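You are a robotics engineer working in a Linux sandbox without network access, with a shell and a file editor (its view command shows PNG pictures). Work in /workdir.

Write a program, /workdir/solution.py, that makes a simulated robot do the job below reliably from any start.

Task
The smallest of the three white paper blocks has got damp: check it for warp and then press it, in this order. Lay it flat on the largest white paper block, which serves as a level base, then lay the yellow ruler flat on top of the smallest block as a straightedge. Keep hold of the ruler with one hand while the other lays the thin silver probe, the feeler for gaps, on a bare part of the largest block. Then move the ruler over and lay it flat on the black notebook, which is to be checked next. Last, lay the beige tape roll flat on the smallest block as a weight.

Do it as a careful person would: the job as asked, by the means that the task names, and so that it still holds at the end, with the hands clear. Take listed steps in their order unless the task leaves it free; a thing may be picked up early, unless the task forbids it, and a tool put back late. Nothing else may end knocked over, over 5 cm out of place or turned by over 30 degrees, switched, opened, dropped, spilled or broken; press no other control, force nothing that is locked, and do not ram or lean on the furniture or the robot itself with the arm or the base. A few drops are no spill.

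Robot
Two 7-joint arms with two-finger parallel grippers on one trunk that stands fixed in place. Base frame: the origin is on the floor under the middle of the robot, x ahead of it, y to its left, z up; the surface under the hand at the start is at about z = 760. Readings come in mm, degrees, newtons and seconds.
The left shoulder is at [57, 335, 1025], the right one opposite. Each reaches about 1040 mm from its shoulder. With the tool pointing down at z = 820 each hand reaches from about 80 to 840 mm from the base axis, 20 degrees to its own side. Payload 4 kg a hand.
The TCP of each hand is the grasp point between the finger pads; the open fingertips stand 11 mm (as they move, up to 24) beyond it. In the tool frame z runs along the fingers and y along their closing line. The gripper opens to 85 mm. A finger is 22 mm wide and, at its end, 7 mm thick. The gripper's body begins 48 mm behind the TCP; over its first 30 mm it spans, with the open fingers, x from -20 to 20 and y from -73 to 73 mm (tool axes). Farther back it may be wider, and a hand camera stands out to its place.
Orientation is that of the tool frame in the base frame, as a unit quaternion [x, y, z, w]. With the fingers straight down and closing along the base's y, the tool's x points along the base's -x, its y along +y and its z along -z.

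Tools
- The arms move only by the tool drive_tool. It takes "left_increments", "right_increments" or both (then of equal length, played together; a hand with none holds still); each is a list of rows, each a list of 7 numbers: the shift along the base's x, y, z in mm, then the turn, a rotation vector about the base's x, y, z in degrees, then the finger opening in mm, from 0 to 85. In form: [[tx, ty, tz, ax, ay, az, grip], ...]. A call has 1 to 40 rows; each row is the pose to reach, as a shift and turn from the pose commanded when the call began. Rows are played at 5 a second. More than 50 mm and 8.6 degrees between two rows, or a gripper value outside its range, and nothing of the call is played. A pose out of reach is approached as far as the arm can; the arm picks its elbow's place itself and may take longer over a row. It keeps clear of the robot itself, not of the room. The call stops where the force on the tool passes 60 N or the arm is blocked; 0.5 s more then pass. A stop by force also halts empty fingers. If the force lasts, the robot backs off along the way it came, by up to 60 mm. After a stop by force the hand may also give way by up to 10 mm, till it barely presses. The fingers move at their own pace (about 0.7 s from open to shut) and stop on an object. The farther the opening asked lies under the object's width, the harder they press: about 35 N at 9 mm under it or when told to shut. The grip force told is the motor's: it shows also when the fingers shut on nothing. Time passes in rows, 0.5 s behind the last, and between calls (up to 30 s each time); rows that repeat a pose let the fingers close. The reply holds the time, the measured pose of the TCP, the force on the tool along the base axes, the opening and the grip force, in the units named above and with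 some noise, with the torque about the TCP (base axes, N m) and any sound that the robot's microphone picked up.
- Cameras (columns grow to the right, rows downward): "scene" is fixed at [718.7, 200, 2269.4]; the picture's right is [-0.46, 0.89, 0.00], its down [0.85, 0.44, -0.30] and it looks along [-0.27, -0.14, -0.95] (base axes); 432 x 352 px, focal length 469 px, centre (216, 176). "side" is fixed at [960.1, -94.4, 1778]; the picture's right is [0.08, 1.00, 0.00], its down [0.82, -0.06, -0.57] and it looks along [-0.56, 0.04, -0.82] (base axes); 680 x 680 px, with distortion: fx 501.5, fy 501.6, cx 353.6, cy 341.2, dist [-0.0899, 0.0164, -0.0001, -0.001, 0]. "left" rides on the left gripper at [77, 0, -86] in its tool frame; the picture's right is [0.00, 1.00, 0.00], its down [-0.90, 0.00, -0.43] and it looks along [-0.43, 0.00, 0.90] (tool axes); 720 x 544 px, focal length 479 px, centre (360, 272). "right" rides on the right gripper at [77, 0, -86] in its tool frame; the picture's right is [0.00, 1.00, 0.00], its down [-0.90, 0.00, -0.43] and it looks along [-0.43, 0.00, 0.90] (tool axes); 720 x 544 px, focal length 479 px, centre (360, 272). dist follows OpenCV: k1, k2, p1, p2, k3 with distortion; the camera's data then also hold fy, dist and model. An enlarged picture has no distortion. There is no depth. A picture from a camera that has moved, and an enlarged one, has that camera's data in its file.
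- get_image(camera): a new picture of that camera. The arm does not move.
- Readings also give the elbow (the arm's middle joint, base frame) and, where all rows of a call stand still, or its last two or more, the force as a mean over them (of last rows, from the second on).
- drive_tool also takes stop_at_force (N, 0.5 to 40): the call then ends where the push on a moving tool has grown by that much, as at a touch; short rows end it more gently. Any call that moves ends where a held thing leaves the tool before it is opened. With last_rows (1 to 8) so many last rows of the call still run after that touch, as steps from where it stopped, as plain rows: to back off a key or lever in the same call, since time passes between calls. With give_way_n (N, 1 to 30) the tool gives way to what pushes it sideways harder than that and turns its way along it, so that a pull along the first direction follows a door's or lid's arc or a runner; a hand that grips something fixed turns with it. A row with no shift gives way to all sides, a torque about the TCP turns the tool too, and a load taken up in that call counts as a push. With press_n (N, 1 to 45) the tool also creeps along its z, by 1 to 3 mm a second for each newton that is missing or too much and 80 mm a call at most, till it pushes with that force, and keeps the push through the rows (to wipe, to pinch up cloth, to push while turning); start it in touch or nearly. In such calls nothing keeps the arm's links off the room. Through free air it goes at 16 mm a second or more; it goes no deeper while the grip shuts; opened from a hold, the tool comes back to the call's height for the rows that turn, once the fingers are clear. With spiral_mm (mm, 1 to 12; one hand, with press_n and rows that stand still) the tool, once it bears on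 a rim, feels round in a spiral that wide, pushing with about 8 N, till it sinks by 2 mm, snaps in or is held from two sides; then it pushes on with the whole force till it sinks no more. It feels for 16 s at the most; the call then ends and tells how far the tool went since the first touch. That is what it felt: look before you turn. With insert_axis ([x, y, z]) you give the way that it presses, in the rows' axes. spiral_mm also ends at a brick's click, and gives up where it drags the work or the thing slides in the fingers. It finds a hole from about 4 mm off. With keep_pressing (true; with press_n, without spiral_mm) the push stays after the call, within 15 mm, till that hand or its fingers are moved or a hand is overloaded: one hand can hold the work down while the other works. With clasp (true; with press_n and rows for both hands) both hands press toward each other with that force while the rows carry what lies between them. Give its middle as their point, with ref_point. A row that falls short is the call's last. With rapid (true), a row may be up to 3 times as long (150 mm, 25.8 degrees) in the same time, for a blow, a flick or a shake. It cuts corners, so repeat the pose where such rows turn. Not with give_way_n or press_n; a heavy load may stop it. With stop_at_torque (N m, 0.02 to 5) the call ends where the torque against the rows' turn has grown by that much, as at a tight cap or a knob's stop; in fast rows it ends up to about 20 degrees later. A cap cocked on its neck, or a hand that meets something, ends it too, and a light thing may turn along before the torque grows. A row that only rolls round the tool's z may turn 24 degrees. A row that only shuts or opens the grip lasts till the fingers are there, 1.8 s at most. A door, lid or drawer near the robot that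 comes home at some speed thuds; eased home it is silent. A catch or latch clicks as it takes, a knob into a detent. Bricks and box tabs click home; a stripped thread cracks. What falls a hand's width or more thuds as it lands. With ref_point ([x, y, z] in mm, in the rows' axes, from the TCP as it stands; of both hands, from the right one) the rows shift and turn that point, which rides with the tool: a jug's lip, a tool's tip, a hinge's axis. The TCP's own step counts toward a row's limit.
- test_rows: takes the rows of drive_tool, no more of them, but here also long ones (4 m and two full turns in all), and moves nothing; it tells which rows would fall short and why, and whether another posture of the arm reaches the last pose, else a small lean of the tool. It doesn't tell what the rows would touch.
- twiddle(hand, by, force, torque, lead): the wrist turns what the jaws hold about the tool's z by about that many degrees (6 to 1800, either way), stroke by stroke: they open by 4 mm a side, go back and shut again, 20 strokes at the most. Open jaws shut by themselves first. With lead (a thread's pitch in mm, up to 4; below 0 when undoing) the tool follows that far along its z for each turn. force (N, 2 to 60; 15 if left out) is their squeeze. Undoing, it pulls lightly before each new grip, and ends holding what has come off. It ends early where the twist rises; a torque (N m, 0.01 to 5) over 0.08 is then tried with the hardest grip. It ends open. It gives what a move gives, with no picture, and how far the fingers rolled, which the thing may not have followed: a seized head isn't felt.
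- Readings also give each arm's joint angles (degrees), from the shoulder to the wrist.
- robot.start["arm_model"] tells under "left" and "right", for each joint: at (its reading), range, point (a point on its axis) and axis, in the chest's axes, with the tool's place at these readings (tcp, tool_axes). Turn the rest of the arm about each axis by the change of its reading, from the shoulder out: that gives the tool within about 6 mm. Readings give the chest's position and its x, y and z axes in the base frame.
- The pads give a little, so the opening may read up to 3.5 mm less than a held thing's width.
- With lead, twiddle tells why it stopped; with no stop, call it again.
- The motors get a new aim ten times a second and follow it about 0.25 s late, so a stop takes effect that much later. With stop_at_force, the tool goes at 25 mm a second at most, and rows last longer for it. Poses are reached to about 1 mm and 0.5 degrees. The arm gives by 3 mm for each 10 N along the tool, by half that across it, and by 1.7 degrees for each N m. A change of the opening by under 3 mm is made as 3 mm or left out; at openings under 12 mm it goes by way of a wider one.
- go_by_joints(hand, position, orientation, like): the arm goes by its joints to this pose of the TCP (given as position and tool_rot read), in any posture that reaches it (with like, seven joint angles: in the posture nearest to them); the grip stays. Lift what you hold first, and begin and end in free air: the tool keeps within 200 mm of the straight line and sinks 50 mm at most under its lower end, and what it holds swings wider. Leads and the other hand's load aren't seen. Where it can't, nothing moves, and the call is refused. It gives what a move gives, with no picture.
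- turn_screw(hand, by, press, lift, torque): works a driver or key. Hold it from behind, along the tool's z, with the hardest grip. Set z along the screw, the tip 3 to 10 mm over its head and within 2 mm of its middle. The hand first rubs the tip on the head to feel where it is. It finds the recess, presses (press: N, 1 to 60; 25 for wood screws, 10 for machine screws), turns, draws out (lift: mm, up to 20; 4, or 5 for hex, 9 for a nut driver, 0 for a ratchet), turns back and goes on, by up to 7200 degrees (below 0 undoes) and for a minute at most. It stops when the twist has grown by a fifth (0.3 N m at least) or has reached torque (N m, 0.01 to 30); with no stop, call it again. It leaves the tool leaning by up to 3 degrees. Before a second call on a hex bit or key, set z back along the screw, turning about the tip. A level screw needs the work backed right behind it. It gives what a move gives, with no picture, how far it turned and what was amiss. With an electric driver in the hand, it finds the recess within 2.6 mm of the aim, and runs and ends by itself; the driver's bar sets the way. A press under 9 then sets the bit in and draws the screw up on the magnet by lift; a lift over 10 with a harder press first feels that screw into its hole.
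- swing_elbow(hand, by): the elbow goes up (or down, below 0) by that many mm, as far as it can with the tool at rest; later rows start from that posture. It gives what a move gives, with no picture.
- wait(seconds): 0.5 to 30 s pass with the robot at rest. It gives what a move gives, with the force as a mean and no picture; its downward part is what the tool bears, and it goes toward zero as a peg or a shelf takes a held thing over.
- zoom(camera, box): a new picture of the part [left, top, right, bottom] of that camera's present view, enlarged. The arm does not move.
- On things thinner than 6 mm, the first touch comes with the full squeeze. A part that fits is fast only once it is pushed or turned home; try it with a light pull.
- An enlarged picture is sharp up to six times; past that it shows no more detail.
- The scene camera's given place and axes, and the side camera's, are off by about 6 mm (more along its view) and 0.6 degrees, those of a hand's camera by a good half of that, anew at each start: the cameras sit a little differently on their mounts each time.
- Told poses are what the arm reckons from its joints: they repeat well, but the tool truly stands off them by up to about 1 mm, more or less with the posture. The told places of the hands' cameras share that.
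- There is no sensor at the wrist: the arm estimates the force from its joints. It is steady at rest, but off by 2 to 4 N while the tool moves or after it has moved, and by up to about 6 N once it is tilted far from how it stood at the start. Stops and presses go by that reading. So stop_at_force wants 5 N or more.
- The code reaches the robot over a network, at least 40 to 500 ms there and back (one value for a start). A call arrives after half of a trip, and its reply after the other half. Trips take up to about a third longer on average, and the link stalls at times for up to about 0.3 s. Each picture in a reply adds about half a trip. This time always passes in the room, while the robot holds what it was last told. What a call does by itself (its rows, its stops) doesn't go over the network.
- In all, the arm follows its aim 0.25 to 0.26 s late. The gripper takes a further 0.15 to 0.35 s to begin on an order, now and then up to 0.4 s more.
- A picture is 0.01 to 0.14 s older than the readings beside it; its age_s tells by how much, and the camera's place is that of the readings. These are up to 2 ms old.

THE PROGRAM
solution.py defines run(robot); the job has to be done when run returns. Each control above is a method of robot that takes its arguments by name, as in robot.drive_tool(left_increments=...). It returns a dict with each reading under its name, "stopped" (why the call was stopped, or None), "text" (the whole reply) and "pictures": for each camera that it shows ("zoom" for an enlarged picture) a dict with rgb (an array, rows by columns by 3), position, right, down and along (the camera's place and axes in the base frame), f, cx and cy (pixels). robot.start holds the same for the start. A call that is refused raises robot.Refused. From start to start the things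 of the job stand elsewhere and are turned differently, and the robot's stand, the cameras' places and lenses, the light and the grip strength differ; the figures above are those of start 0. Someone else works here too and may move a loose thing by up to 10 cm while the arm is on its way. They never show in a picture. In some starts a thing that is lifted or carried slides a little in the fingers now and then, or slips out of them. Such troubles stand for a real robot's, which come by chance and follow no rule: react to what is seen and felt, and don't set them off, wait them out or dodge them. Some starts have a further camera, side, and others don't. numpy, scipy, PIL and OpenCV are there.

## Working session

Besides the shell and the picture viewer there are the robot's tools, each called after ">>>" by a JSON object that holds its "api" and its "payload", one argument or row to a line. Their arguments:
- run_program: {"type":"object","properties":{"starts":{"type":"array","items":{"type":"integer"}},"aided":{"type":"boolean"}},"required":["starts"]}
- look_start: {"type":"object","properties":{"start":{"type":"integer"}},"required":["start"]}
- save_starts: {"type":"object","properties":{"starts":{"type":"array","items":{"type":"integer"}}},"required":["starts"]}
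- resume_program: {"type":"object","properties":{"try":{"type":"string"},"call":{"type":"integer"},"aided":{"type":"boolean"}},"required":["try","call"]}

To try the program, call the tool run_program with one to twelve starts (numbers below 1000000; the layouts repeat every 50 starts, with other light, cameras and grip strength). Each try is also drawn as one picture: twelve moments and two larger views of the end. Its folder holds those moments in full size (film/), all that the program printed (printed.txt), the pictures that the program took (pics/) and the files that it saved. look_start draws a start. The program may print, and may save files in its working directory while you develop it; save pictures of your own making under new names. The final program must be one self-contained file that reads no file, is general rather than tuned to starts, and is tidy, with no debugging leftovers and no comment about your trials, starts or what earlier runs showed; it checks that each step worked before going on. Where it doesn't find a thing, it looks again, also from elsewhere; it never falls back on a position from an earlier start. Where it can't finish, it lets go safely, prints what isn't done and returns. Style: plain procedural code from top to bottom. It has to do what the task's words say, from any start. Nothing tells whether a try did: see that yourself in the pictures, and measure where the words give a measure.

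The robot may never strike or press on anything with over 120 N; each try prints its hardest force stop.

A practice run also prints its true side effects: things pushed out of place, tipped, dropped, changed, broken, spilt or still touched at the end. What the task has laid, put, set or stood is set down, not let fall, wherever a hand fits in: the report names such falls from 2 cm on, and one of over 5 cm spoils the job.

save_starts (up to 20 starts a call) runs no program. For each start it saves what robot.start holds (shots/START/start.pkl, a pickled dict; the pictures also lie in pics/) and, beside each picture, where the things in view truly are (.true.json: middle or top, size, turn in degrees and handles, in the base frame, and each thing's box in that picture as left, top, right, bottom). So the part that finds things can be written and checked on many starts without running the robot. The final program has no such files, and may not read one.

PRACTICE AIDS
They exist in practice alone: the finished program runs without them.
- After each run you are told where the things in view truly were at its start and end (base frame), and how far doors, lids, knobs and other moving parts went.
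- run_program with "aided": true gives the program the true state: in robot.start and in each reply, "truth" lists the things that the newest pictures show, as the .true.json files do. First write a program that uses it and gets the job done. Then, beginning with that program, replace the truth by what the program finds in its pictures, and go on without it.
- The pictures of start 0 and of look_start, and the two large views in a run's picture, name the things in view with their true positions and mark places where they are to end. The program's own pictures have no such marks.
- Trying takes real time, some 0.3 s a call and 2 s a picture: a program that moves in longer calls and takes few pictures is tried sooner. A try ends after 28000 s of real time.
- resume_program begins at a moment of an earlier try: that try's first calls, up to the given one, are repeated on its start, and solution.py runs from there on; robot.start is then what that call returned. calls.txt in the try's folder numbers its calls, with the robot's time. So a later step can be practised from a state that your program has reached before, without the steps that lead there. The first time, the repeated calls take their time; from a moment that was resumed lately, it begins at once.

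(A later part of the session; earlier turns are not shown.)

```bash
cd /workdir && cat src/a_head.py src/b_sight.py
```

```text
"""Check the small paper block for warp, then press it under the tape roll.

Lengths are in mm and angles in degrees, in the base frame. A thing's place is
[x, y, heading of its long side, height of its underside]. A hand's pose is
(TCP position, yaw, lean): yaw is the way its camera faces, and lean tips the
tool about that direction.
"""
from types import SimpleNamespace

import cv2
import numpy as np
from scipy.optimize import least_squares, linprog
from scipy.spatial.transform import Rotation

TABLE = 760.0
SIDE = {"left": 1, "right": -1}
SHOULDER = {"left": np.array([57.0, 335.0, 1025.0]), "right": np.array([57.0, -335.0, 1025.0])}
ARM_SPAN = (245.0, 725.0)    # shoulder to wrist, nearly folded and nearly stretched
ARM_POSTURE = [-10.0, 25.0, -45.0, 85.0, 20.0, 80.0, 140.0]      # elbow up and out, wrist unwound
HAND_LENGTH = 309.0      # wrist to TCP
OPEN = 85.0

# Length, width and height. The probe's are those of its handle.
SIZE = {
    "large block": (260.0, 180.0, 10.0),
    "small block": (150.0, 105.0, 10.0),
    "notebook": (210.0, 152.0, 12.5),
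    "ruler": (312.0, 34.0, 3.0),
    "probe": (96.0, 6.5, 6.5),
    "tape": (112.0, 112.0, 25.0),
}
NEEDLE = 44.0            # the probe's thin end, ahead of its handle
TAPE_WALL = 18.0
SPIRAL = 6.0             # how far the notebook's rings stand out
FLAT = ("large block", "notebook", "small block")
RESTS_ON = {"large block": (), "notebook": (), "small block": FLAT[:2], "tape": FLAT,
            "ruler": (*FLAT, "tape"), "probe": (*FLAT, "tape")}
SLACK = {"notebook": 4.0, "tape": 2.5, "probe": 2.3, "ruler": 2.5}      # how far a ragged or raised rim may stray
STRAY = 130.0            # how far from its last place a thing is sought at first
CAMERA_PLAY = 2.0        # how far one view may be off against the others

HOVER = TABLE + 65.0     # fingertip height for the last look at a thing
CARRY = TABLE + 36.0     # fingertip height with a load: just over all that lies about
CLASP_CARRY = CARRY - 4.0
TAPE_CARRY = CARRY + 12.0        # the roll may slide down in the fingers
LOOKOUT = 430.0          # camera height over the table for a wide view
END_GRIP = 45.0          # a grip farther than this from the middle is no longer over the base
CLASP_LEAN = 15.0
CLASP_FORCE = 22.0
TRIES = 12

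MAP_BOX = (150.0, 850.0, -780.0, 860.0)      # x from, x to, y from, y to


# ---------------------------------------------------------------- geometry

def heading(angle):
    return np.array([np.cos(np.radians(angle)), np.sin(np.radians(angle))])


def bearing(vector):
    return np.degrees(np.arctan2(vector[1], vector[0]))


def wrap(angle, period=360.0):
    return (angle + period / 2) % period - period / 2


def to_base(place, points):
    """Points given along and across a thing, as base x and y."""
    return place[:2] + np.asarray(points) @ np.array([heading(place[2]), heading(place[2] + 90)])


def to_thing(place, points):
    return (np.asarray(points) - place[:2]) @ np.array([heading(place[2]), heading(place[2] + 90)]).T


def at_height(points, z):
    points = np.asarray(points, float)
    return np.concatenate([points, np.broadcast_to(z, points.shape[:-1])[..., None]], axis=-1)


def patch(u_from, u_to, v_from, v_to, step=4.0):
    """Points that cover a rectangle, its rim included."""
    u = np.linspace(u_from, u_to, int(abs(u_to - u_from) / step) + 2)
    v = np.linspace(v_from, v_to, int(abs(v_to - v_from) / step) + 2)
    return np.stack(np.meshgrid(u, v), axis=-1).reshape(-1, 2)


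def footprint(name, grow=0.0):
    """The corners of a thing's outer outline, in its own axes."""
    u, v = SIZE[name][0] / 2 + grow, SIZE[name][1] / 2 + grow
    if name == "tape":
        return u * heading(np.arange(0, 360, 10)).T
    ahead = u + (NEEDLE if name == "probe" else 0.0)
    return np.array([[-u, -v], [ahead, -v], [ahead, v], [-u, v]])


def solid(name, place, grow=0.0):
    """The corners of a thing's body in the base frame."""
    corners = to_base(place, footprint(name, grow))
    return np.vstack([at_height(corners, place[3]), at_height(corners, place[3] + SIZE[name][2])])


def depth_in(job, points, name):
    """How far each point lies inside a thing's outline; under zero it is outside."""
    length, width, _ = SIZE[name]
    u, v = np.abs(to_thing(job.places[name], points)).T
    return length / 2 - np.hypot(u, v) if name == "tape" else np.minimum(length / 2 - u, width / 2 - v)


def top_of(job, name):
    return job.places[name][3] + SIZE[name][2]


def support_under(job, name, place):
    """The height of the middle of a thing's underside, as it rests flat or askew on the table and on other things."""
    length, width, _ = SIZE[name]
    points = footprint(name) if name == "tape" else patch(-length / 2, length / 2, -width / 2, width / 2, step=6.0)
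    heights = np.full(len(points), TABLE)
    for other in (set(RESTS_ON[name]) & set(job.places)) - set(job.held.values()):
        over = depth_in(job, to_base(place, points), other) > 3.0
        heights[over] = np.maximum(heights[over], top_of(job, other))
    if np.ptp(heights) == 0.0:
        return heights[0]
    return linprog([0.0, 0.0, 1.0], -at_height(points, 1.0), -heights, bounds=(None, None)).fun


def tip_length(gap):
    """How far the fingertips stand beyond the TCP at this opening."""
    return np.interp(gap, [0, 12, 25, 40, 55, 70, 85], [23.9, 24.2, 23.8, 22.3, 19.9, 16.2, 10.8])


def grip_width(name):
    return TAPE_WALL if name == "tape" else SIZE[name][1]


def attitude(yaw, lean=0.0):
    return Rotation.from_euler("ZXY", [yaw, lean, 180.0], degrees=True)


def easy_yaw(hand, point, yaw, period=180.0):
    """The least turned yaw of this direction that keeps the wrist off its end stop."""
    limit = bearing(point[:2] - SHOULDER[hand][:2]) - 20.0 * SIDE[hand]
    return limit + SIDE[hand] * ((SIDE[hand] * (yaw - limit)) % period)


def in_reach(hand, pose):
    wrist = pose[0] - attitude(pose[1], pose[2]).apply([0.0, 0.0, HAND_LENGTH])
    return ARM_SPAN[0] < np.linalg.norm(wrist - SHOULDER[hand]) < ARM_SPAN[1]


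# ------------------------------------------------------------------ motion

def position(job, hand):
    return np.array(job.now[hand + "_position"], float)


def rotation(job, hand):
    return Rotation.from_quat(job.now[hand + "_tool_rot"])


def gap(job, hand):
    return job.now[hand + "_finger_gap"]


def fingertips(job, hand):
    return position(job, hand) + rotation(job, hand).apply([0.0, 0.0, tip_length(gap(job, hand))])


def tip_height(job, hand):
    return fingertips(job, hand)[2]


def take_load(job, hand, name):
    """Note how a thing sits in the hand, so that its place can follow the hand."""
    place, tips = job.places[name], fingertips(job, hand)
    frame = np.array([*tips[:2], job.yaw[hand]])
    job.held[hand], job.leniency[name], job.snags = name, 0, []
    job.seat[hand] = np.array([*to_thing(frame, place[:2]), wrap(place[2] - frame[2]), place[3] - tips[2]])


def drop_load(job, hand):
    """Note that the load has left the hand and lies on what is under it."""
    name, job.held[hand] = job.held[hand], None
    job.places[name][3] = support_under(job, name, job.places[name])


def carry_level(job, hand):
    """The fingertips' height at which the hand, with its load if it has one, clears the things on the table."""
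    name = job.held[hand]
    return (TAPE_CARRY if name == "tape" else CARRY) - (job.seat[hand][3] if name else 0.0)


def drive(job, rows, **options):
    """Play rows, and keep up with each wrist's whole turns and each load's place."""
    increments = {hand + "_increments": np.round(hand_rows, 3).tolist() for hand, hand_rows in rows.items()}
    job.now = job.robot.drive_tool(**increments, **options)
    for hand in rows:
        job.yaw[hand] += wrap(bearing(rotation(job, hand).apply([-1.0, 0.0, 0.0])) - job.yaw[hand])
        if job.held[hand]:
            tips, seat = fingertips(job, hand), job.seat[hand]
            middle = to_base(np.array([*tips[:2], job.yaw[hand]]), seat[:2])
            job.places[job.held[hand]] = np.array([*middle, job.yaw[hand] + seat[2], tips[2] + seat[3]])
    return job.now["stopped"]


def row_to(job, hand, point, yaw, lean):
    turn = (attitude(yaw, lean) * rotation(job, hand).inv()).as_rotvec(degrees=True)
    return [*(point - position(job, hand)), *turn, job.grip[hand]]


def lean_of(job, hand):
    upright = Rotation.from_euler("z", -job.yaw[hand], degrees=True) * rotation(job, hand)
    return bearing(upright.apply([0.0, 1.0, 0.0])[1:])


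def move(job, goals, step=45.0, **options):
    """Take each hand straight to its pose. False if one was stopped or fell short."""
    starts = {hand: np.array([*position(job, hand), job.yaw[hand], lean_of(job, hand)]) for hand in goals}
    ways = {hand: np.array([*point, yaw, lean]) - starts[hand] for hand, (point, yaw, lean) in goals.items()}
    count = max(max(1.0, np.linalg.norm(way[:3]) / step, np.linalg.norm(way[3:]) / 7.0) for way in ways.values())
    shares = np.linspace(0.0, 1.0, int(np.ceil(count)) + 1)[1:]
    for part in np.array_split(shares, int(np.ceil(len(shares) / 22))):
        poses = {hand: starts[hand] + np.outer(part, ways[hand]) for hand in goals}
        rows = {hand: [row_to(job, hand, pose[:3], pose[3], pose[4]) for pose in poses[hand]] for hand in goals}
        if drive(job, rows, **options):
            return False
        for hand in goals:
            if np.linalg.norm(position(job, hand) - poses[hand][-1, :3]) > 4.0 or abs(job.yaw[hand] - poses[hand][-1, 3]) > 1.5:
                return False
    return True


def at_level(job, hand, z):
    """The hand's present pose with its fingertips at this height."""
    return position(job, hand) + [0.0, 0.0, z - tip_height(job, hand)], job.yaw[hand], lean_of(job, hand)


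def unwind(job, hand):
    """Bring an empty hand's arm into its usual posture, high over its own side of the desk."""
    point, yaw = np.array([450.0, 330.0 * SIDE[hand], TABLE + 300.0]), 20.0 * SIDE[hand]
    move(job, {hand: at_level(job, hand, max(tip_height(job, hand), TABLE + 160.0))})
    job.now = job.robot.go_by_joints(hand=hand, position=point.tolist(),
                                     orientation=attitude(yaw).as_quat().tolist(), like=ARM_POSTURE)
    job.yaw[hand] = yaw


def travel(job, goals):
    """Move through free air, rising first from among the things on the table. False if it did not get there."""
    loads = [job.held[hand] for hand in goals]
    for _ in range(2):
        low = {hand: at_level(job, hand, carry_level(job, hand)) for hand in goals
               if tip_height(job, hand) < carry_level(job, hand) - 4.0}
        if (not low or move(job, low, step=12.0)) and move(job, goals, step=25.0 if any(loads) else 45.0):
            return True
        if [holds(job, hand) for hand in goals] != loads:
            break
        for hand in goals:
            if not job.held[hand] and not -150.0 < job.now[hand + "_joint angles"][6] < 173.0:
                unwind(job, hand)
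    return False


def set_grip(job, hand, opening):
    job.grip[hand] = opening
    drive(job, {hand: [[0, 0, 0, 0, 0, 0, opening]] * 2})


def touch_down(job, hand, surface):
    """Lower the hand till it is felt to bear on something. Returns the fingertips' height."""
    goal = {hand: at_level(job, hand, TABLE - 6.0)}
    load, stopped_at = job.held[hand], np.inf
    while not move(job, goal, step=3.0, stop_at_force=6.0) and holds(job, hand) == load:
        height = tip_height(job, hand)
        if height < surface + 1.5 or height > stopped_at - 1.0:
            break
        stopped_at = height
    return tip_height(job, hand)


def clasp_holds(job):
    """Whether both hands press, and stand the small block's span apart."""
    apart = position(job, "left") - position(job, "right")
    forces = np.array(job.now["left_contact_force"]) - job.now["right_contact_force"]
    return forces @ apart / np.linalg.norm(apart) > 10.0 and 10.0 < np.linalg.norm(apart) - job.clasp_span < 30.0


def holds(job, hand):
    """The name of what the hand still holds, if anything; fingers that have lost their load close up."""
    name = job.held[hand]
    if name and not (clasp_holds(job) if name == "small block" else abs(gap(job, hand) - grip_width(name)) < 4.0):
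        print(f"The {name} is not in the {hand} hand.")
        job.leniency[name] += 2
        drop_load(job, hand)
    return job.held[hand]


def let_go(job, hand, height=HOVER + 20.0):
    """Open a little where the load rests, and lift the fingers straight off it."""
    if job.held[hand]:
        drop_load(job, hand)
    set_grip(job, hand, min(OPEN, gap(job, hand) + 12.0))
    move(job, {hand: at_level(job, hand, height)}, step=15.0)


def park(job, hand):
    """Take a hand out to its own side: high when empty, low over a clear spot with a load."""
    spots = patch(380.0, 500.0, 400.0 * SIDE[hand], 520.0 * SIDE[hand], step=40.0)
    if holds(job, hand):
        room = room_around(job, job.held[hand], TABLE)
        spot = max(spots, key=lambda point: clearance(room, point))
        travel(job, {hand: carry_pose(job, hand, spot, easy_yaw(hand, spot, job.yaw[hand]))})
        return
    spot = spots.mean(axis=0)
    if SIDE[hand] * position(job, hand)[1] < 250.0 and tip_height(job, hand) < HOVER - 10.0:
        travel(job, {hand: (at_height((spot + position(job, hand)[:2]) / 2, HOVER + 20.0), job.yaw[hand], 0.0)})
    travel(job, {hand: (at_height(spot, TABLE + 220.0), 45.0 * SIDE[hand], 0.0)})


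# ---------------------------------------------------------------- pictures

def camera_frame(view):
    """The camera's place and axes, after its measured mounting error."""
    turn = Rotation.from_rotvec(view.mount[3:], degrees=True).as_matrix()
    return view.origin + view.mount[:3] @ view.axes, turn.T @ view.axes


def project(view, points):
    origin, axes = camera_frame(view)
    seen = (np.asarray(points, float) - origin) @ axes.T
    return view.centre + view.focal * seen[..., :2] / np.maximum(seen[..., 2:], 1.0)


def unproject(view, pixels, z):
    """Base x and y of pixels that show points at height z."""
    origin, axes = camera_frame(view)
    rays = at_height((pixels - view.centre) / view.focal, 1.0) @ axes
    return origin[:2] + rays[:, :2] * ((z - origin[2]) / rays[:, 2])[:, None]


def cover(mask, view, points, value):
    """Fill the part of a picture that the body with these corners covers."""
    pixels = np.clip(project(view, points), -5000, 5000).astype(np.int32)
    cv2.fillConvexPoly(mask, cv2.convexHull(pixels), value)


def box_corners(x, y, z):
    return np.stack(np.meshgrid(x, y, z), axis=-1).reshape(-1, 3).astype(float)


def hide_robot(job, view):
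    """Mark the parts of a picture that fingers, loads and the other arm may cover."""
    for hand in SIDE:
        tcp, tool = position(job, hand), rotation(job, hand)
        inner, tip = gap(job, hand) / 2 - 5.0, tip_length(gap(job, hand))
        parts = []
        for side in (-1, 1):
            parts.append(box_corners([-17, 18], side * np.array([inner, inner + 25]), [tip - 50, tip + 2]))
            parts.append(box_corners([-20, 20], side * np.array([inner, 78]), [-60, tip - 42]))
        if job.held[hand] in ("ruler", "probe"):
            half = SIZE[job.held[hand]][1] / 2 + 5.0
            parts.append(box_corners([-170, 120], [-half, half], [tip - 6, tip]))
        if hand != view.hand:
            parts.append(box_corners([-55, 95], [-60, 60], [-HAND_LENGTH - 50, -60]))
        for part in parts:
            cover(view.clear, view, tcp + tool.apply(part), 0.0)
    for name in {"small block", "tape"} & set(job.held.values()):
        cover(view.clear, view, solid(name, job.places[name], grow=5.0), 0.0)


def take_view(job, hand):
    picture = job.robot.get_image(camera=hand)["pictures"][hand]
    rgb = cv2.GaussianBlur(np.asarray(picture["rgb"], np.float32), (0, 0), 0.8)
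    view = SimpleNamespace(
        hand=hand, rgb=rgb, clear=np.ones(rgb.shape[:2], np.float32), mount=job.mount[hand],
        origin=np.array(picture["position"], float), focal=picture["f"],
        axes=np.array([picture["right"], picture["down"], picture["along"]], float),
        centre=np.array([picture["cx"], picture["cy"]]) - 0.5, likeness={})
    hide_robot(job, view)
    return view


def sample(image, pixels):
    return cv2.remap(image, pixels.astype(np.float32), None, cv2.INTER_LINEAR)


def grid(box, cell):
    x, y = np.arange(box[0], box[1], cell), np.arange(box[2], box[3], cell)
    return np.stack(np.meshgrid(x, y, indexing="ij"), axis=-1)


def ramp(value, zero, one):
    return np.clip((value - zero) / (one - zero), 0.0, 1.0)


def matness(rgb):
    """How much each pixel looks like the teal desk mat, lit or in shadow."""
    red, green, blue = np.moveaxis(rgb, -1, 0)
    return ramp((np.minimum(green, blue * 1.3) - red) / (green + red + 12.0), 0.1, 0.22)


# ------------------------------------------------------- the map of the desk

def map_cells(points):
    """Columns and rows of base points in the desk's map, which has a cell a millimetre."""
    return (np.asarray(points) - [MAP_BOX[0], MAP_BOX[2]])[..., ::-1]


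def paint(cells, name, place, value, grow=0.0):
    corners = map_cells(to_base(place, footprint(name, grow)))
    cv2.fillConvexPoly(cells, np.round(corners).astype(np.int32), value)
    if name == "tape" and value:
        centre = np.round(map_cells(place[:2])).astype(int).tolist()
        cv2.circle(cells, centre, int(SIZE[name][0] / 2 - TAPE_WALL), 0, -1)


def bare_mat(job, views):
    """Which cells of the map the views show, past the job's things, and which of them as bare mat."""
    cells = at_height(grid(MAP_BOX, 1.0), TABLE + 2.0)
    shown, bare = np.zeros((2, *cells.shape[:2]), bool)
    for view in views:
        clear = view.clear.copy()
        for name, place in job.places.items():
            cover(clear, view, solid(name, place, grow=3.0), 0.0)
        pixels = project(view, cells)
        in_view = sample(clear, pixels) > 0.99
        shown |= in_view
        bare |= in_view & (sample(matness(view.rgb), pixels) > 0.5)
    return shown, bare


def outline_desk(job, views):
    """Keep the extent of the mat: the flush rim and the floor beyond it are in no one's way."""
    bare = cv2.morphologyEx(bare_mat(job, views)[1].astype(np.uint8), cv2.MORPH_OPEN, np.ones((15, 15), np.uint8))
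    if not bare.any():
        raise RuntimeError("the desk is not to be seen")
    mat = cv2.fillConvexPoly(np.zeros_like(bare), cv2.convexHull(cv2.findNonZero(bare)), 1)
    job.mat = cv2.erode(mat, np.ones((17, 17), np.uint8))


def update_map(job, views):
    """Note where the views show clutter: whatever is neither mat nor one of the job's things."""
    shown, bare = bare_mat(job, views)
    job.clutter[shown] = ~bare[shown]
    for name, place in job.places.items():
        paint(job.clutter, name, place, 0, grow=4.0 + 0.5 * SIZE[name][2])


def room_around(job, name, z):
    """Each map cell's distance from the nearest thing, the named one aside, that stands higher than z."""
    taken = cv2.morphologyEx(job.clutter & job.mat, cv2.MORPH_OPEN, np.ones((3, 3), np.uint8))
    for other, place in job.places.items():
        if other != name and other not in job.held.values() and top_of(job, other) > z + 1.0:
            paint(taken, other, place, 1, grow=SPIRAL * (other == "notebook"))
    for snag in job.snags:
        cv2.circle(taken, np.round(map_cells(snag)).astype(int).tolist(), 5, 1, -1)
    return cv2.distanceTransform(1 - taken, cv2.DIST_L2, 5) - cv2.distanceTransform(taken, cv2.DIST_L2, 5)


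def clearance(room, points):
    columns, rows = np.round(map_cells(points)).astype(int).T
    return room[np.clip(rows, 0, room.shape[0] - 1), np.clip(columns, 0, room.shape[1] - 1)].min()


def note_snag(job, name, grip):
    """The fingers met something beside a thing: keep them off the spot where they had the least room."""
    room, points = room_around(job, name, job.places[name][3]), to_base(job.places[name], grip.fingers)
    tightest = min(points, key=lambda point: clearance(room, point))
    if clearance(room, tightest) < 10.0:
        job.snags.append(tightest)
```

```bash
cd /workdir && cat src/c_find.py src/d_look.py
```

```text
# ------------------------------------------------------- recognising things

def disc(view, radius):
    """A round kernel that has about this radius on the table."""
    width = 2 * max(1, int(radius * view.focal / (view.origin[2] - TABLE))) + 1
    return cv2.getStructuringElement(cv2.MORPH_ELLIPSE, (width, width))


def thin_ridges(job, view):
    """Narrow streaks: those lighter than their ground, and on the paper of a block the darker ones too."""
    darkest = view.rgb.min(axis=-1)
    shade, narrow = np.log(darkest + 8.0), disc(view, 4.5)
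    lighter = shade - np.log(cv2.medianBlur(darkest.astype(np.uint8), len(disc(view, 11.0))) + 8.5)
    streaks = np.maximum(cv2.morphologyEx(shade, cv2.MORPH_TOPHAT, narrow), cv2.morphologyEx(shade, cv2.MORPH_BLACKHAT, narrow))
    streaks = cv2.morphologyEx(cv2.morphologyEx(streaks, cv2.MORPH_CLOSE, narrow), cv2.MORPH_TOPHAT, disc(view, 7.0))
    paper = np.zeros_like(darkest)
    for block in {"large block", "small block"} & set(job.places):
        cover(paper, view, solid(block, job.places[block], grow=-5.0)[4:], 1.0)
    return 6.0 * np.tanh(np.maximum(lighter / 1.5, streaks * paper / 0.12))


def likeness(job, view, name):
    """A picture that is high on the named thing and drops at its rim. One unit is a faint edge."""
    kind = name.split()[-1]
    if kind not in view.likeness:
        red, green, blue = np.moveaxis(view.rgb, -1, 0)
        darkest, brightest = view.rgb.min(axis=-1), view.rgb.max(axis=-1)
        if kind == "block":
            value = darkest / 2.5
        elif kind == "ruler":
            value = ((red + green) / 2 - blue) / 20.0
        elif kind == "tape":
            value = 30.0 * (red - blue) / (red + blue + 30.0)
        elif kind == "notebook":
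            value = 5.0 * ramp((brightest - darkest) / (brightest + 12.0), 0.42, 0.15) * ramp(brightest, 150.0, 100.0)
            value = cv2.morphologyEx(value, cv2.MORPH_OPEN, disc(view, 2.5))
        else:
            value = thin_ridges(job, view)
        view.likeness[kind] = value.astype(np.float32)
    return view.likeness[kind]


def hide_rim(mask, view, name, place, outside, inside):
    """Take a band along a thing's rim, with its side faces, out of a mask."""
    rest = np.ones_like(mask)
    cover(rest, view, solid(name, place, grow=outside), 0.0)
    cover(rest, view, solid(name, place, grow=-inside)[4:], 1.0)
    mask *= rest


def telling(job, view, name, z):
    """The parts of a picture in which other known things neither hide nor mimic a thing lying at height z."""
    clear = view.clear.copy()
    if name == "small block" and z > TABLE + 5.0:
        hide_rim(clear, view, "large block", job.places["large block"], 15.0, 2.5)
    if name == "probe" and z > TABLE + 5.0 and "small block" in job.places:
        hide_rim(clear, view, "small block", job.places["small block"], 4.0, 5.0)
    for other, place in job.places.items():
        if name in RESTS_ON[other] and place[3] > z + 2.0 and other not in job.held.values():
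            cover(clear, view, solid(other, place, grow=1.0), 0.0)
    return clear


def rim(name):
    """Points round a thing's outline and their outward normals, in its own axes."""
    u, v = SIZE[name][0] / 2, SIZE[name][1] / 2
    if name == "tape":
        normals = heading(np.arange(0.0, 360.0, 6.0)).T
        return np.vstack([u * normals, (u - TAPE_WALL) * normals[::2]]), np.vstack([normals, -normals[::2]])
    lines = []
    for side in (-1, 1):
        if name == "probe":
            lines += [((4 - u, side * v), (u - 12, side * v), (0, side)),
                      ((u + 6, side), (u + NEEDLE - 5, side), (0, side)), ((-u, -1), (-u, 1), (-1, 0))]
        else:
            lines += [((6 - u, side * v), (u - 6, side * v), (0, side)), ((side * u, 6 - v), (side * u, v - 6), (side, 0))]
    points = [np.linspace(start, end, int(np.linalg.norm(np.subtract(end, start)) / 5) + 2) for start, end, _ in lines]
    normals = [np.tile(line[2], (len(part), 1)) for line, part in zip(lines, points)]
    return np.vstack(points), np.vstack(normals).astype(float)


def outline_height(name):
    return SIZE[name][2] / (1 if name.endswith("block") else 2)


def find_edges(job, view, name, place, reach):
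    """Look across each point of the rim for the edge that lies within reach of it."""
    own_points, own_normals = rim(name)
    points, normals = to_base(place, own_points), to_base(place, own_normals) - place[:2]
    z = np.full(len(points), place[3] + outline_height(name))
    if name in ("tape", "ruler", "notebook"):
        z = place[3] + SIZE[name][2] * (np.sum(normals * (view.origin[:2] - points), axis=1) < 0.0)
    offsets = np.arange(-reach - 2.0, reach + 2.1, 0.5)
    lattice = (points[:, None, None] + offsets[:, None, None] * normals[:, None, None]
               + np.linspace(-4.0, 4.0, 7)[:, None] * (normals @ [[0, 1], [-1, 0]])[:, None, None])
    pixels = project(view, at_height(lattice, z[:, None, None])).reshape(len(points), -1, 2)
    profile = sample(likeness(job, view, name), pixels).reshape(lattice.shape[:3]).mean(axis=2)
    drop = (profile[:, :-4] + profile[:, 1:-3] - profile[:, 3:-1] - profile[:, 4:])[:, 1:-1] / 2
    offsets = offsets[3:-3]
    appeal = np.log1p(np.maximum(drop, 0.0)) * np.exp(-0.5 * (offsets / reach) ** 2)
    peak = np.pad((drop[:, 1:-1] > drop[:, :-2]) & (drop[:, 1:-1] >= drop[:, 2:]), ((0, 0), (1, 1)))
    best = np.clip(np.argmax(appeal * peak, axis=1), 1, len(offsets) - 2)
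    before, top, after = (drop[np.arange(len(points)), best + step] for step in (-1, 0, 1))
    offset = offsets[best] + np.clip(0.25 * (after - before) / np.maximum(2 * top - before - after, 1e-6), -0.3, 0.3)
    shown = sample(telling(job, view, name, place[3]), pixels).min(axis=1) > 0.99
    found = shown & (top > 0.8) & peak.any(axis=1)
    return SimpleNamespace(view=view, shown=shown, found=found, offset=offset, z=z[found],
                           pixels=project(view, at_height(points + offset[:, None] * normals, z))[found],
                           points=own_points[found], normals=own_normals[found])


def misfit(edges, place):
    """How far each edge that was found lies outside the rim of a thing at this place."""
    seen = to_thing(place, unproject(edges.view, edges.pixels, edges.z))
    return np.sum((seen - edges.points) * edges.normals, axis=1)


def fit_place(job, name, views, guess, reaches=(8.0, 4.0, 3.0)):
    """Settle a guess on the edges in the views, and tell how well they bear it out.

    seen is the share of the rim that is in view, agree the share of that on which an edge lies,
    worst the same for the poorest side, and pinned whether edges fix the thing along both its axes.
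    """
    place, leeway = np.array(guess, float), np.array([30.0, 30.0, 20.0, 1.8])
    for reach in reaches:
        place[3] = support_under(job, name, place)
        edges = [find_edges(job, view, name, place, reach) for view in views]

        def residuals(change):
            moved, swell = place + [*change[:3], 0.0], change[3]
            return np.concatenate([misfit(part, moved) - swell for part in edges] + [0.3 * change[:3], [swell] * 3])

        change = least_squares(residuals, np.zeros(4), bounds=(-leeway, leeway), loss="cauchy", f_scale=reach / 4, max_nfev=30).x
        place[:3] += change[:3] * [1.0, 1.0, name != "tape"]
    slack, normals = SLACK.get(name, 1.8), rim(name)[1]
    edges = [find_edges(job, view, name, place, slack + 3.0) for view in views]
    shown = sum(part.shown * 1.0 for part in edges)
    strays = change[3] + patch(-CAMERA_PLAY, CAMERA_PLAY, -CAMERA_PLAY, CAMERA_PLAY, step=1.0) @ normals.T
    agree = sum(max(part.found / (1.0 + ((part.offset - strays) / slack) ** 4), key=np.sum) for part in edges)
    sides = [side for side in (normals @ heading(np.arange(0, 360, 90)) > 0.7).T if shown[side].sum() >= 4]
    return SimpleNamespace(place=place, seen=np.mean(shown > 0), agree=agree.sum() / max(shown.sum(), 1.0),
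                           worst=min([1.0] + [agree[side].sum() / shown[side].sum() for side in sides]),
                           pinned=(np.minimum(agree, 1.0) @ normals ** 2).min() > 5.0)


def contrast(image, shown, blur):
    """Where an image stands above or under its surroundings, from -1 to 1."""
    around = cv2.GaussianBlur(image * shown, (0, 0), blur) / (cv2.GaussianBlur(shown, (0, 0), blur) + 1e-6)
    return np.tanh(image - around) * shown


def template(name, angle, cell, blur):
    """The contrast that the thing alone would give, turned by angle."""
    length, width, _ = SIZE[name]
    turned = np.array([0.0, 0.0, angle])
    size = cell * np.ceil(np.abs(to_base(turned, footprint(name))).max(axis=0) / cell + 2 * blur)
    u, v = np.moveaxis(to_thing(turned, grid((-size[0], size[0] + 0.1, -size[1], size[1] + 0.1), cell)), -1, 0)
    outside = np.maximum(np.abs(u) - length / 2, np.abs(v) - width / 2)
    if name == "tape":
        outside = np.abs(np.hypot(u, v) - (width - TAPE_WALL) / 2) - TAPE_WALL / 2
    if name == "probe":
        outside = np.minimum(outside, np.maximum(np.abs(u - (length + NEEDLE) / 2) - NEEDLE / 2, np.abs(v) - 1.0))
    inside = ramp(outside, cell / 2, -cell / 2).astype(np.float32)
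    return inside - cv2.GaussianBlur(inside, (0, 0), blur)


def likely_places(job, name, views, cell, count, near=None, turned=True):
    """The places, near a point or anywhere, where the views laid flat on the desk look most like the thing."""
    span = SIZE[name][0] / 2 + STRAY + 55.0
    box = MAP_BOX if near is None else (near[0] - span, near[0] + span, near[1] - span, near[1] + span)
    cells, blur = grid(box, cell), 2.5
    z = job.places[name][3] if name in job.places else TABLE
    pixels = [project(view, at_height(cells, z + outline_height(name))) for view in views]
    shown = [(sample(telling(job, view, name, z), part) > 0.99).astype(np.float32) for view, part in zip(views, pixels)]
    picture = sum(contrast(sample(likeness(job, view, name), part), mask, blur) for view, part, mask in zip(views, pixels, shown))
    picture, seen = picture / np.maximum(sum(shown), 1.0), np.minimum(sum(shown), 1.0)
    angles = (0.0, {"tape": 1.0, "probe": 360.0}.get(name, 180.0)) if turned else job.places[name][2] + [-12.0, 12.0]
    best, best_angle = np.full((2, *cells.shape[:2]), -1.0)
    for angle in np.arange(*angles, 250.0 * cell / max(SIZE[name][0], 140.0)):
        kernel = template(name, angle, cell, blur)
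        weight = cv2.filter2D(seen, -1, np.abs(kernel), borderType=cv2.BORDER_CONSTANT) + 0.4 * np.abs(kernel).sum()
        score = cv2.filter2D(picture, -1, kernel, borderType=cv2.BORDER_CONSTANT) / weight
        best_angle[score > best] = angle
        best = np.maximum(best, score)
    if near is None:
        best[cv2.dilate(sample(job.mat, map_cells(cells)), np.ones((int(50 / cell),) * 2)) == 0] = -1.0
    else:
        best[np.linalg.norm(cells - near, axis=-1) > STRAY] = -1.0
    places = []
    for _ in range(count):
        top = np.unravel_index(np.argmax(best), best.shape)
        places.append(np.array([*cells[top], best_angle[top], z]))
        best[np.linalg.norm(cells - cells[top], axis=-1) < 20.0] = -1.0
    return places


def convincing(job, name, fit):
    """Whether enough of the rim agrees. Less is asked where edges are faint, after false alarms,
    and of a thing that has slipped from the hand and may lie askew.
    """
    faint = name == "tape" or (name in ("small block", "probe") and fit.place[3] > TABLE)
    bar = max(0.45, (0.62 if faint else 0.8) - 0.12 * job.leniency[name])
    return fit.agree > bar and fit.worst > bar - 0.58


def could_be_probe(views, place):
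    """Whether a streak is light and colourless, unlike a pencil or a brush, and lies where the right hand works."""
    handle = at_height(to_base(place, patch(-42.0, 34.0, -1.5, 1.5, step=2.0)), place[3] + 5.0)[None]
    colours = np.vstack([sample(view.rgb, project(view, handle))[sample(view.clear, project(view, handle)) > 0.99]
                         for view in views])
    if not len(colours) or not in_reach("right", (at_height(place[:2], CARRY), 0.0, 0.0)):
        return False
    darkest, brightest = colours.min(axis=1), colours.max(axis=1)
    return np.median(darkest) > 60.0 and np.median((brightest - darkest) / (brightest + 12.0)) < 0.24


def recognise(job, name, views, near=None, in_part=False):
    """Search the views for a thing, near a point or all over the desk, and note its place.

    With in_part a corner of it is enough, provided that it has hardly turned.
    """
    guesses = likely_places(job, name, views, 1.5 if name == "probe" else 2.5, 8, near, turned=not in_part)
    fits = [fit_place(job, name, views, guess) for guess in guesses]
    for fit in fits:
        if name == "probe" and not could_be_probe(views, fit.place):
            fit.agree /= 4.0
    fit = max(fits, key=lambda fit: fit.agree ** 2 * min(fit.seen, 0.8))
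    job.hunch[name] = fit.place[:2]
    known = job.places.get(name)
    unmoved = known is not None and np.linalg.norm(fit.place[:2] - known[:2]) < 6.0
    job.leniency[name] += unmoved and fit.seen > 0.1
    enough = fit.pinned if in_part else fit.seen > (0.35 if name in FLAT and known is not None and near is not None else 0.75)
    if enough and convincing(job, name, fit):
        job.places[name] = fit.place
        return True
    return False


def confirm(job, name, views, least_seen=0.0):
    """Whether the views, which may show only part of a thing, bear out its place. Refines that place."""
    fit = fit_place(job, name, views, job.places[name])
    if fit.seen < least_seen or not convincing(job, name, fit):
        return False
    job.places[name] = fit.place
    return True


def sightings(job, name, views):
    """A thing's rough place and its edges, fitted to each view alone, in the views that show it well."""
    options = []
    for guess in likely_places(job, name, views, 4.0, 3):
        fits = [(view, fit_place(job, name, [view], guess, (14.0, 8.0, 4.0, 3.0))) for view in views]
        options.append([(view, fit) for view, fit in fits if fit.seen > 0.35 and fit.agree > 0.75])
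    merits = [max([0.0] + [fit.seen * fit.agree for _, fit in option]) for option in options]
    if max(merits) < 0.7:
        return None, []
    option = options[int(np.argmax(merits))]
    return option[0][1].place, [find_edges(job, view, name, fit.place, 3.0) for view, fit in option]


def calibrate(job, views):
    """Measure how each hand's camera sits on its mount, from things that are seen from several sides."""
    seen = [sightings(job, name, views) for name in ("large block", "small block", "ruler", "tape")]
    seen = [(place, parts) for place, parts in seen if parts]
    spread = np.tile([1.5, 1.5, 1.5, 0.15, 0.15, 0.15], 2)

    def misfits(values):
        job.mount["left"][:], job.mount["right"][:] = values[:6], values[6:12]
        return np.concatenate([[]] + [misfit(edges, place + [*change[:3], 0.0]) - change[3]
                                      for (place, parts), change in zip(seen, values[12:].reshape(-1, 4)) for edges in parts])

    def residuals(values, weights):
        return np.concatenate([weights * misfits(values), values[:12] / spread, 0.01 * values[12:]])

    values, weights = np.zeros(12 + 4 * len(seen)), 1.0
    for tolerance in (4.0, 3.0, 2.0, 1.5, 1.0, 1.0, 1.0):
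        values = least_squares(residuals, values, args=(weights,), method="lm", max_nfev=3 * len(values)).x
        weights = 1.0 / (1.0 + (misfits(values) / tolerance) ** 2)


# ----------------------------------------------------------------- looking

def lookout_pose(hand, point, turn=0.0, height=LOOKOUT):
    """A pose from which the hand's camera has this point of the table in the clear part of its view."""
    yaw = bearing(point - SHOULDER[hand][:2]) + SIDE[hand] * (10.0 + turn)
    pose = (at_height(point - (0.3 * height - 77.0) * heading(yaw), TABLE + height - 86.0), yaw, 0.0)
    outward = heading(bearing(pose[0][:2] - SHOULDER[hand][:2]))
    for _ in range(40):
        if not in_reach(hand, pose):
            pose[0][:2] -= 10.0 * outward * np.sign(np.linalg.norm(pose[0][:2] - SHOULDER[hand][:2]) - 300.0)
    return pose


def survey(job, hands, farther=0.0):
    """Views of the whole near part of the desk, from the hands named."""
    views = []
    job.grip.update(dict.fromkeys(hands, OPEN))
    for x, y, height, yaw in ((380, 150, 370, -10), (470, 150, 140, 30), (480, 190, 370, 90), (380, 520, 370, 25)):
        travel(job, {hand: (np.array([x + farther, y * SIDE[hand], TABLE + height]), yaw * SIDE[hand], 0.0) for hand in hands})
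        views += [take_view(job, hand) for hand in hands]
    return views


def find(job, hand, name):
    """Look for a thing from high up: where it should be, then from other sides, then all over the desk."""
    job.grip[hand] = OPEN
    last, views = job.places[name][:2] if name in job.places else job.hunch[name], []
    for shift, turn, height in ((0.0, 0.0, LOOKOUT), (0.0, 80.0, LOOKOUT), (-70.0, 30.0, 300.0), (70.0, 0.0, 300.0)):
        travel(job, {hand: lookout_pose(hand, last + [shift, 0.0], turn, height)})
        views.append(take_view(job, hand))
        if recognise(job, name, views[-1:], last) or (len(views) > 1 and recognise(job, name, views, last)):
            update_map(job, views)
            return
    hands = [other for other in SIDE if not holds(job, other)]
    views = survey(job, hands, farther=70.0)
    if not recognise(job, name, views):
        raise RuntimeError(f"the {name} is not to be found")
    update_map(job, views)
    for other in hands:
        park(job, other)


def shift_load(job, hand, point):
    """Bring the middle of the load over a point, at carrying height."""
    if job.held[hand] == "small block":
        place = job.places["small block"]
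        clasp_move(job, at_height(point - place[:2], CLASP_CARRY - place[3]))
    else:
        travel(job, {hand: carry_pose(job, hand, point, job.yaw[hand])})


def find_under_load(job, hand, name):
    """Look for a thing from several places, without taking the load higher than it may fall."""
    hands = list(SIDE) if job.held[hand] == "small block" else [hand]
    last, views = job.places[name][:2], []
    frame = np.array([*last, job.yaw[hand]])
    for shift in ((90, -50), (90, 50), (0, 80), (-70, 50), (-70, -50), (0, -80), (0, 0)):
        shift_load(job, hand, to_base(frame, shift))
        if not holds(job, hand):
            break
        views += [take_view(job, looking) for looking in hands]
        if recognise(job, name, views, last, in_part=True):
            return True
    return False


def still_there(job, name, *hands):
    """Take a close look from where the hands stand: is the thing where it was?"""
    return confirm(job, name, [take_view(job, hand) for hand in hands])


def locate(job, hand, *names):
    """Look down on things where they should be, the lowest first, and search for any that is not there."""
    job.grip[hand] = OPEN
    travel(job, {hand: lookout_pose(hand, np.mean([job.places[name][:2] for name in names], axis=0), height=380.0)})
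    views = [take_view(job, hand)]
    for name in names:
        if not confirm(job, name, views, least_seen=0.3):
            find(job, hand, name)
```

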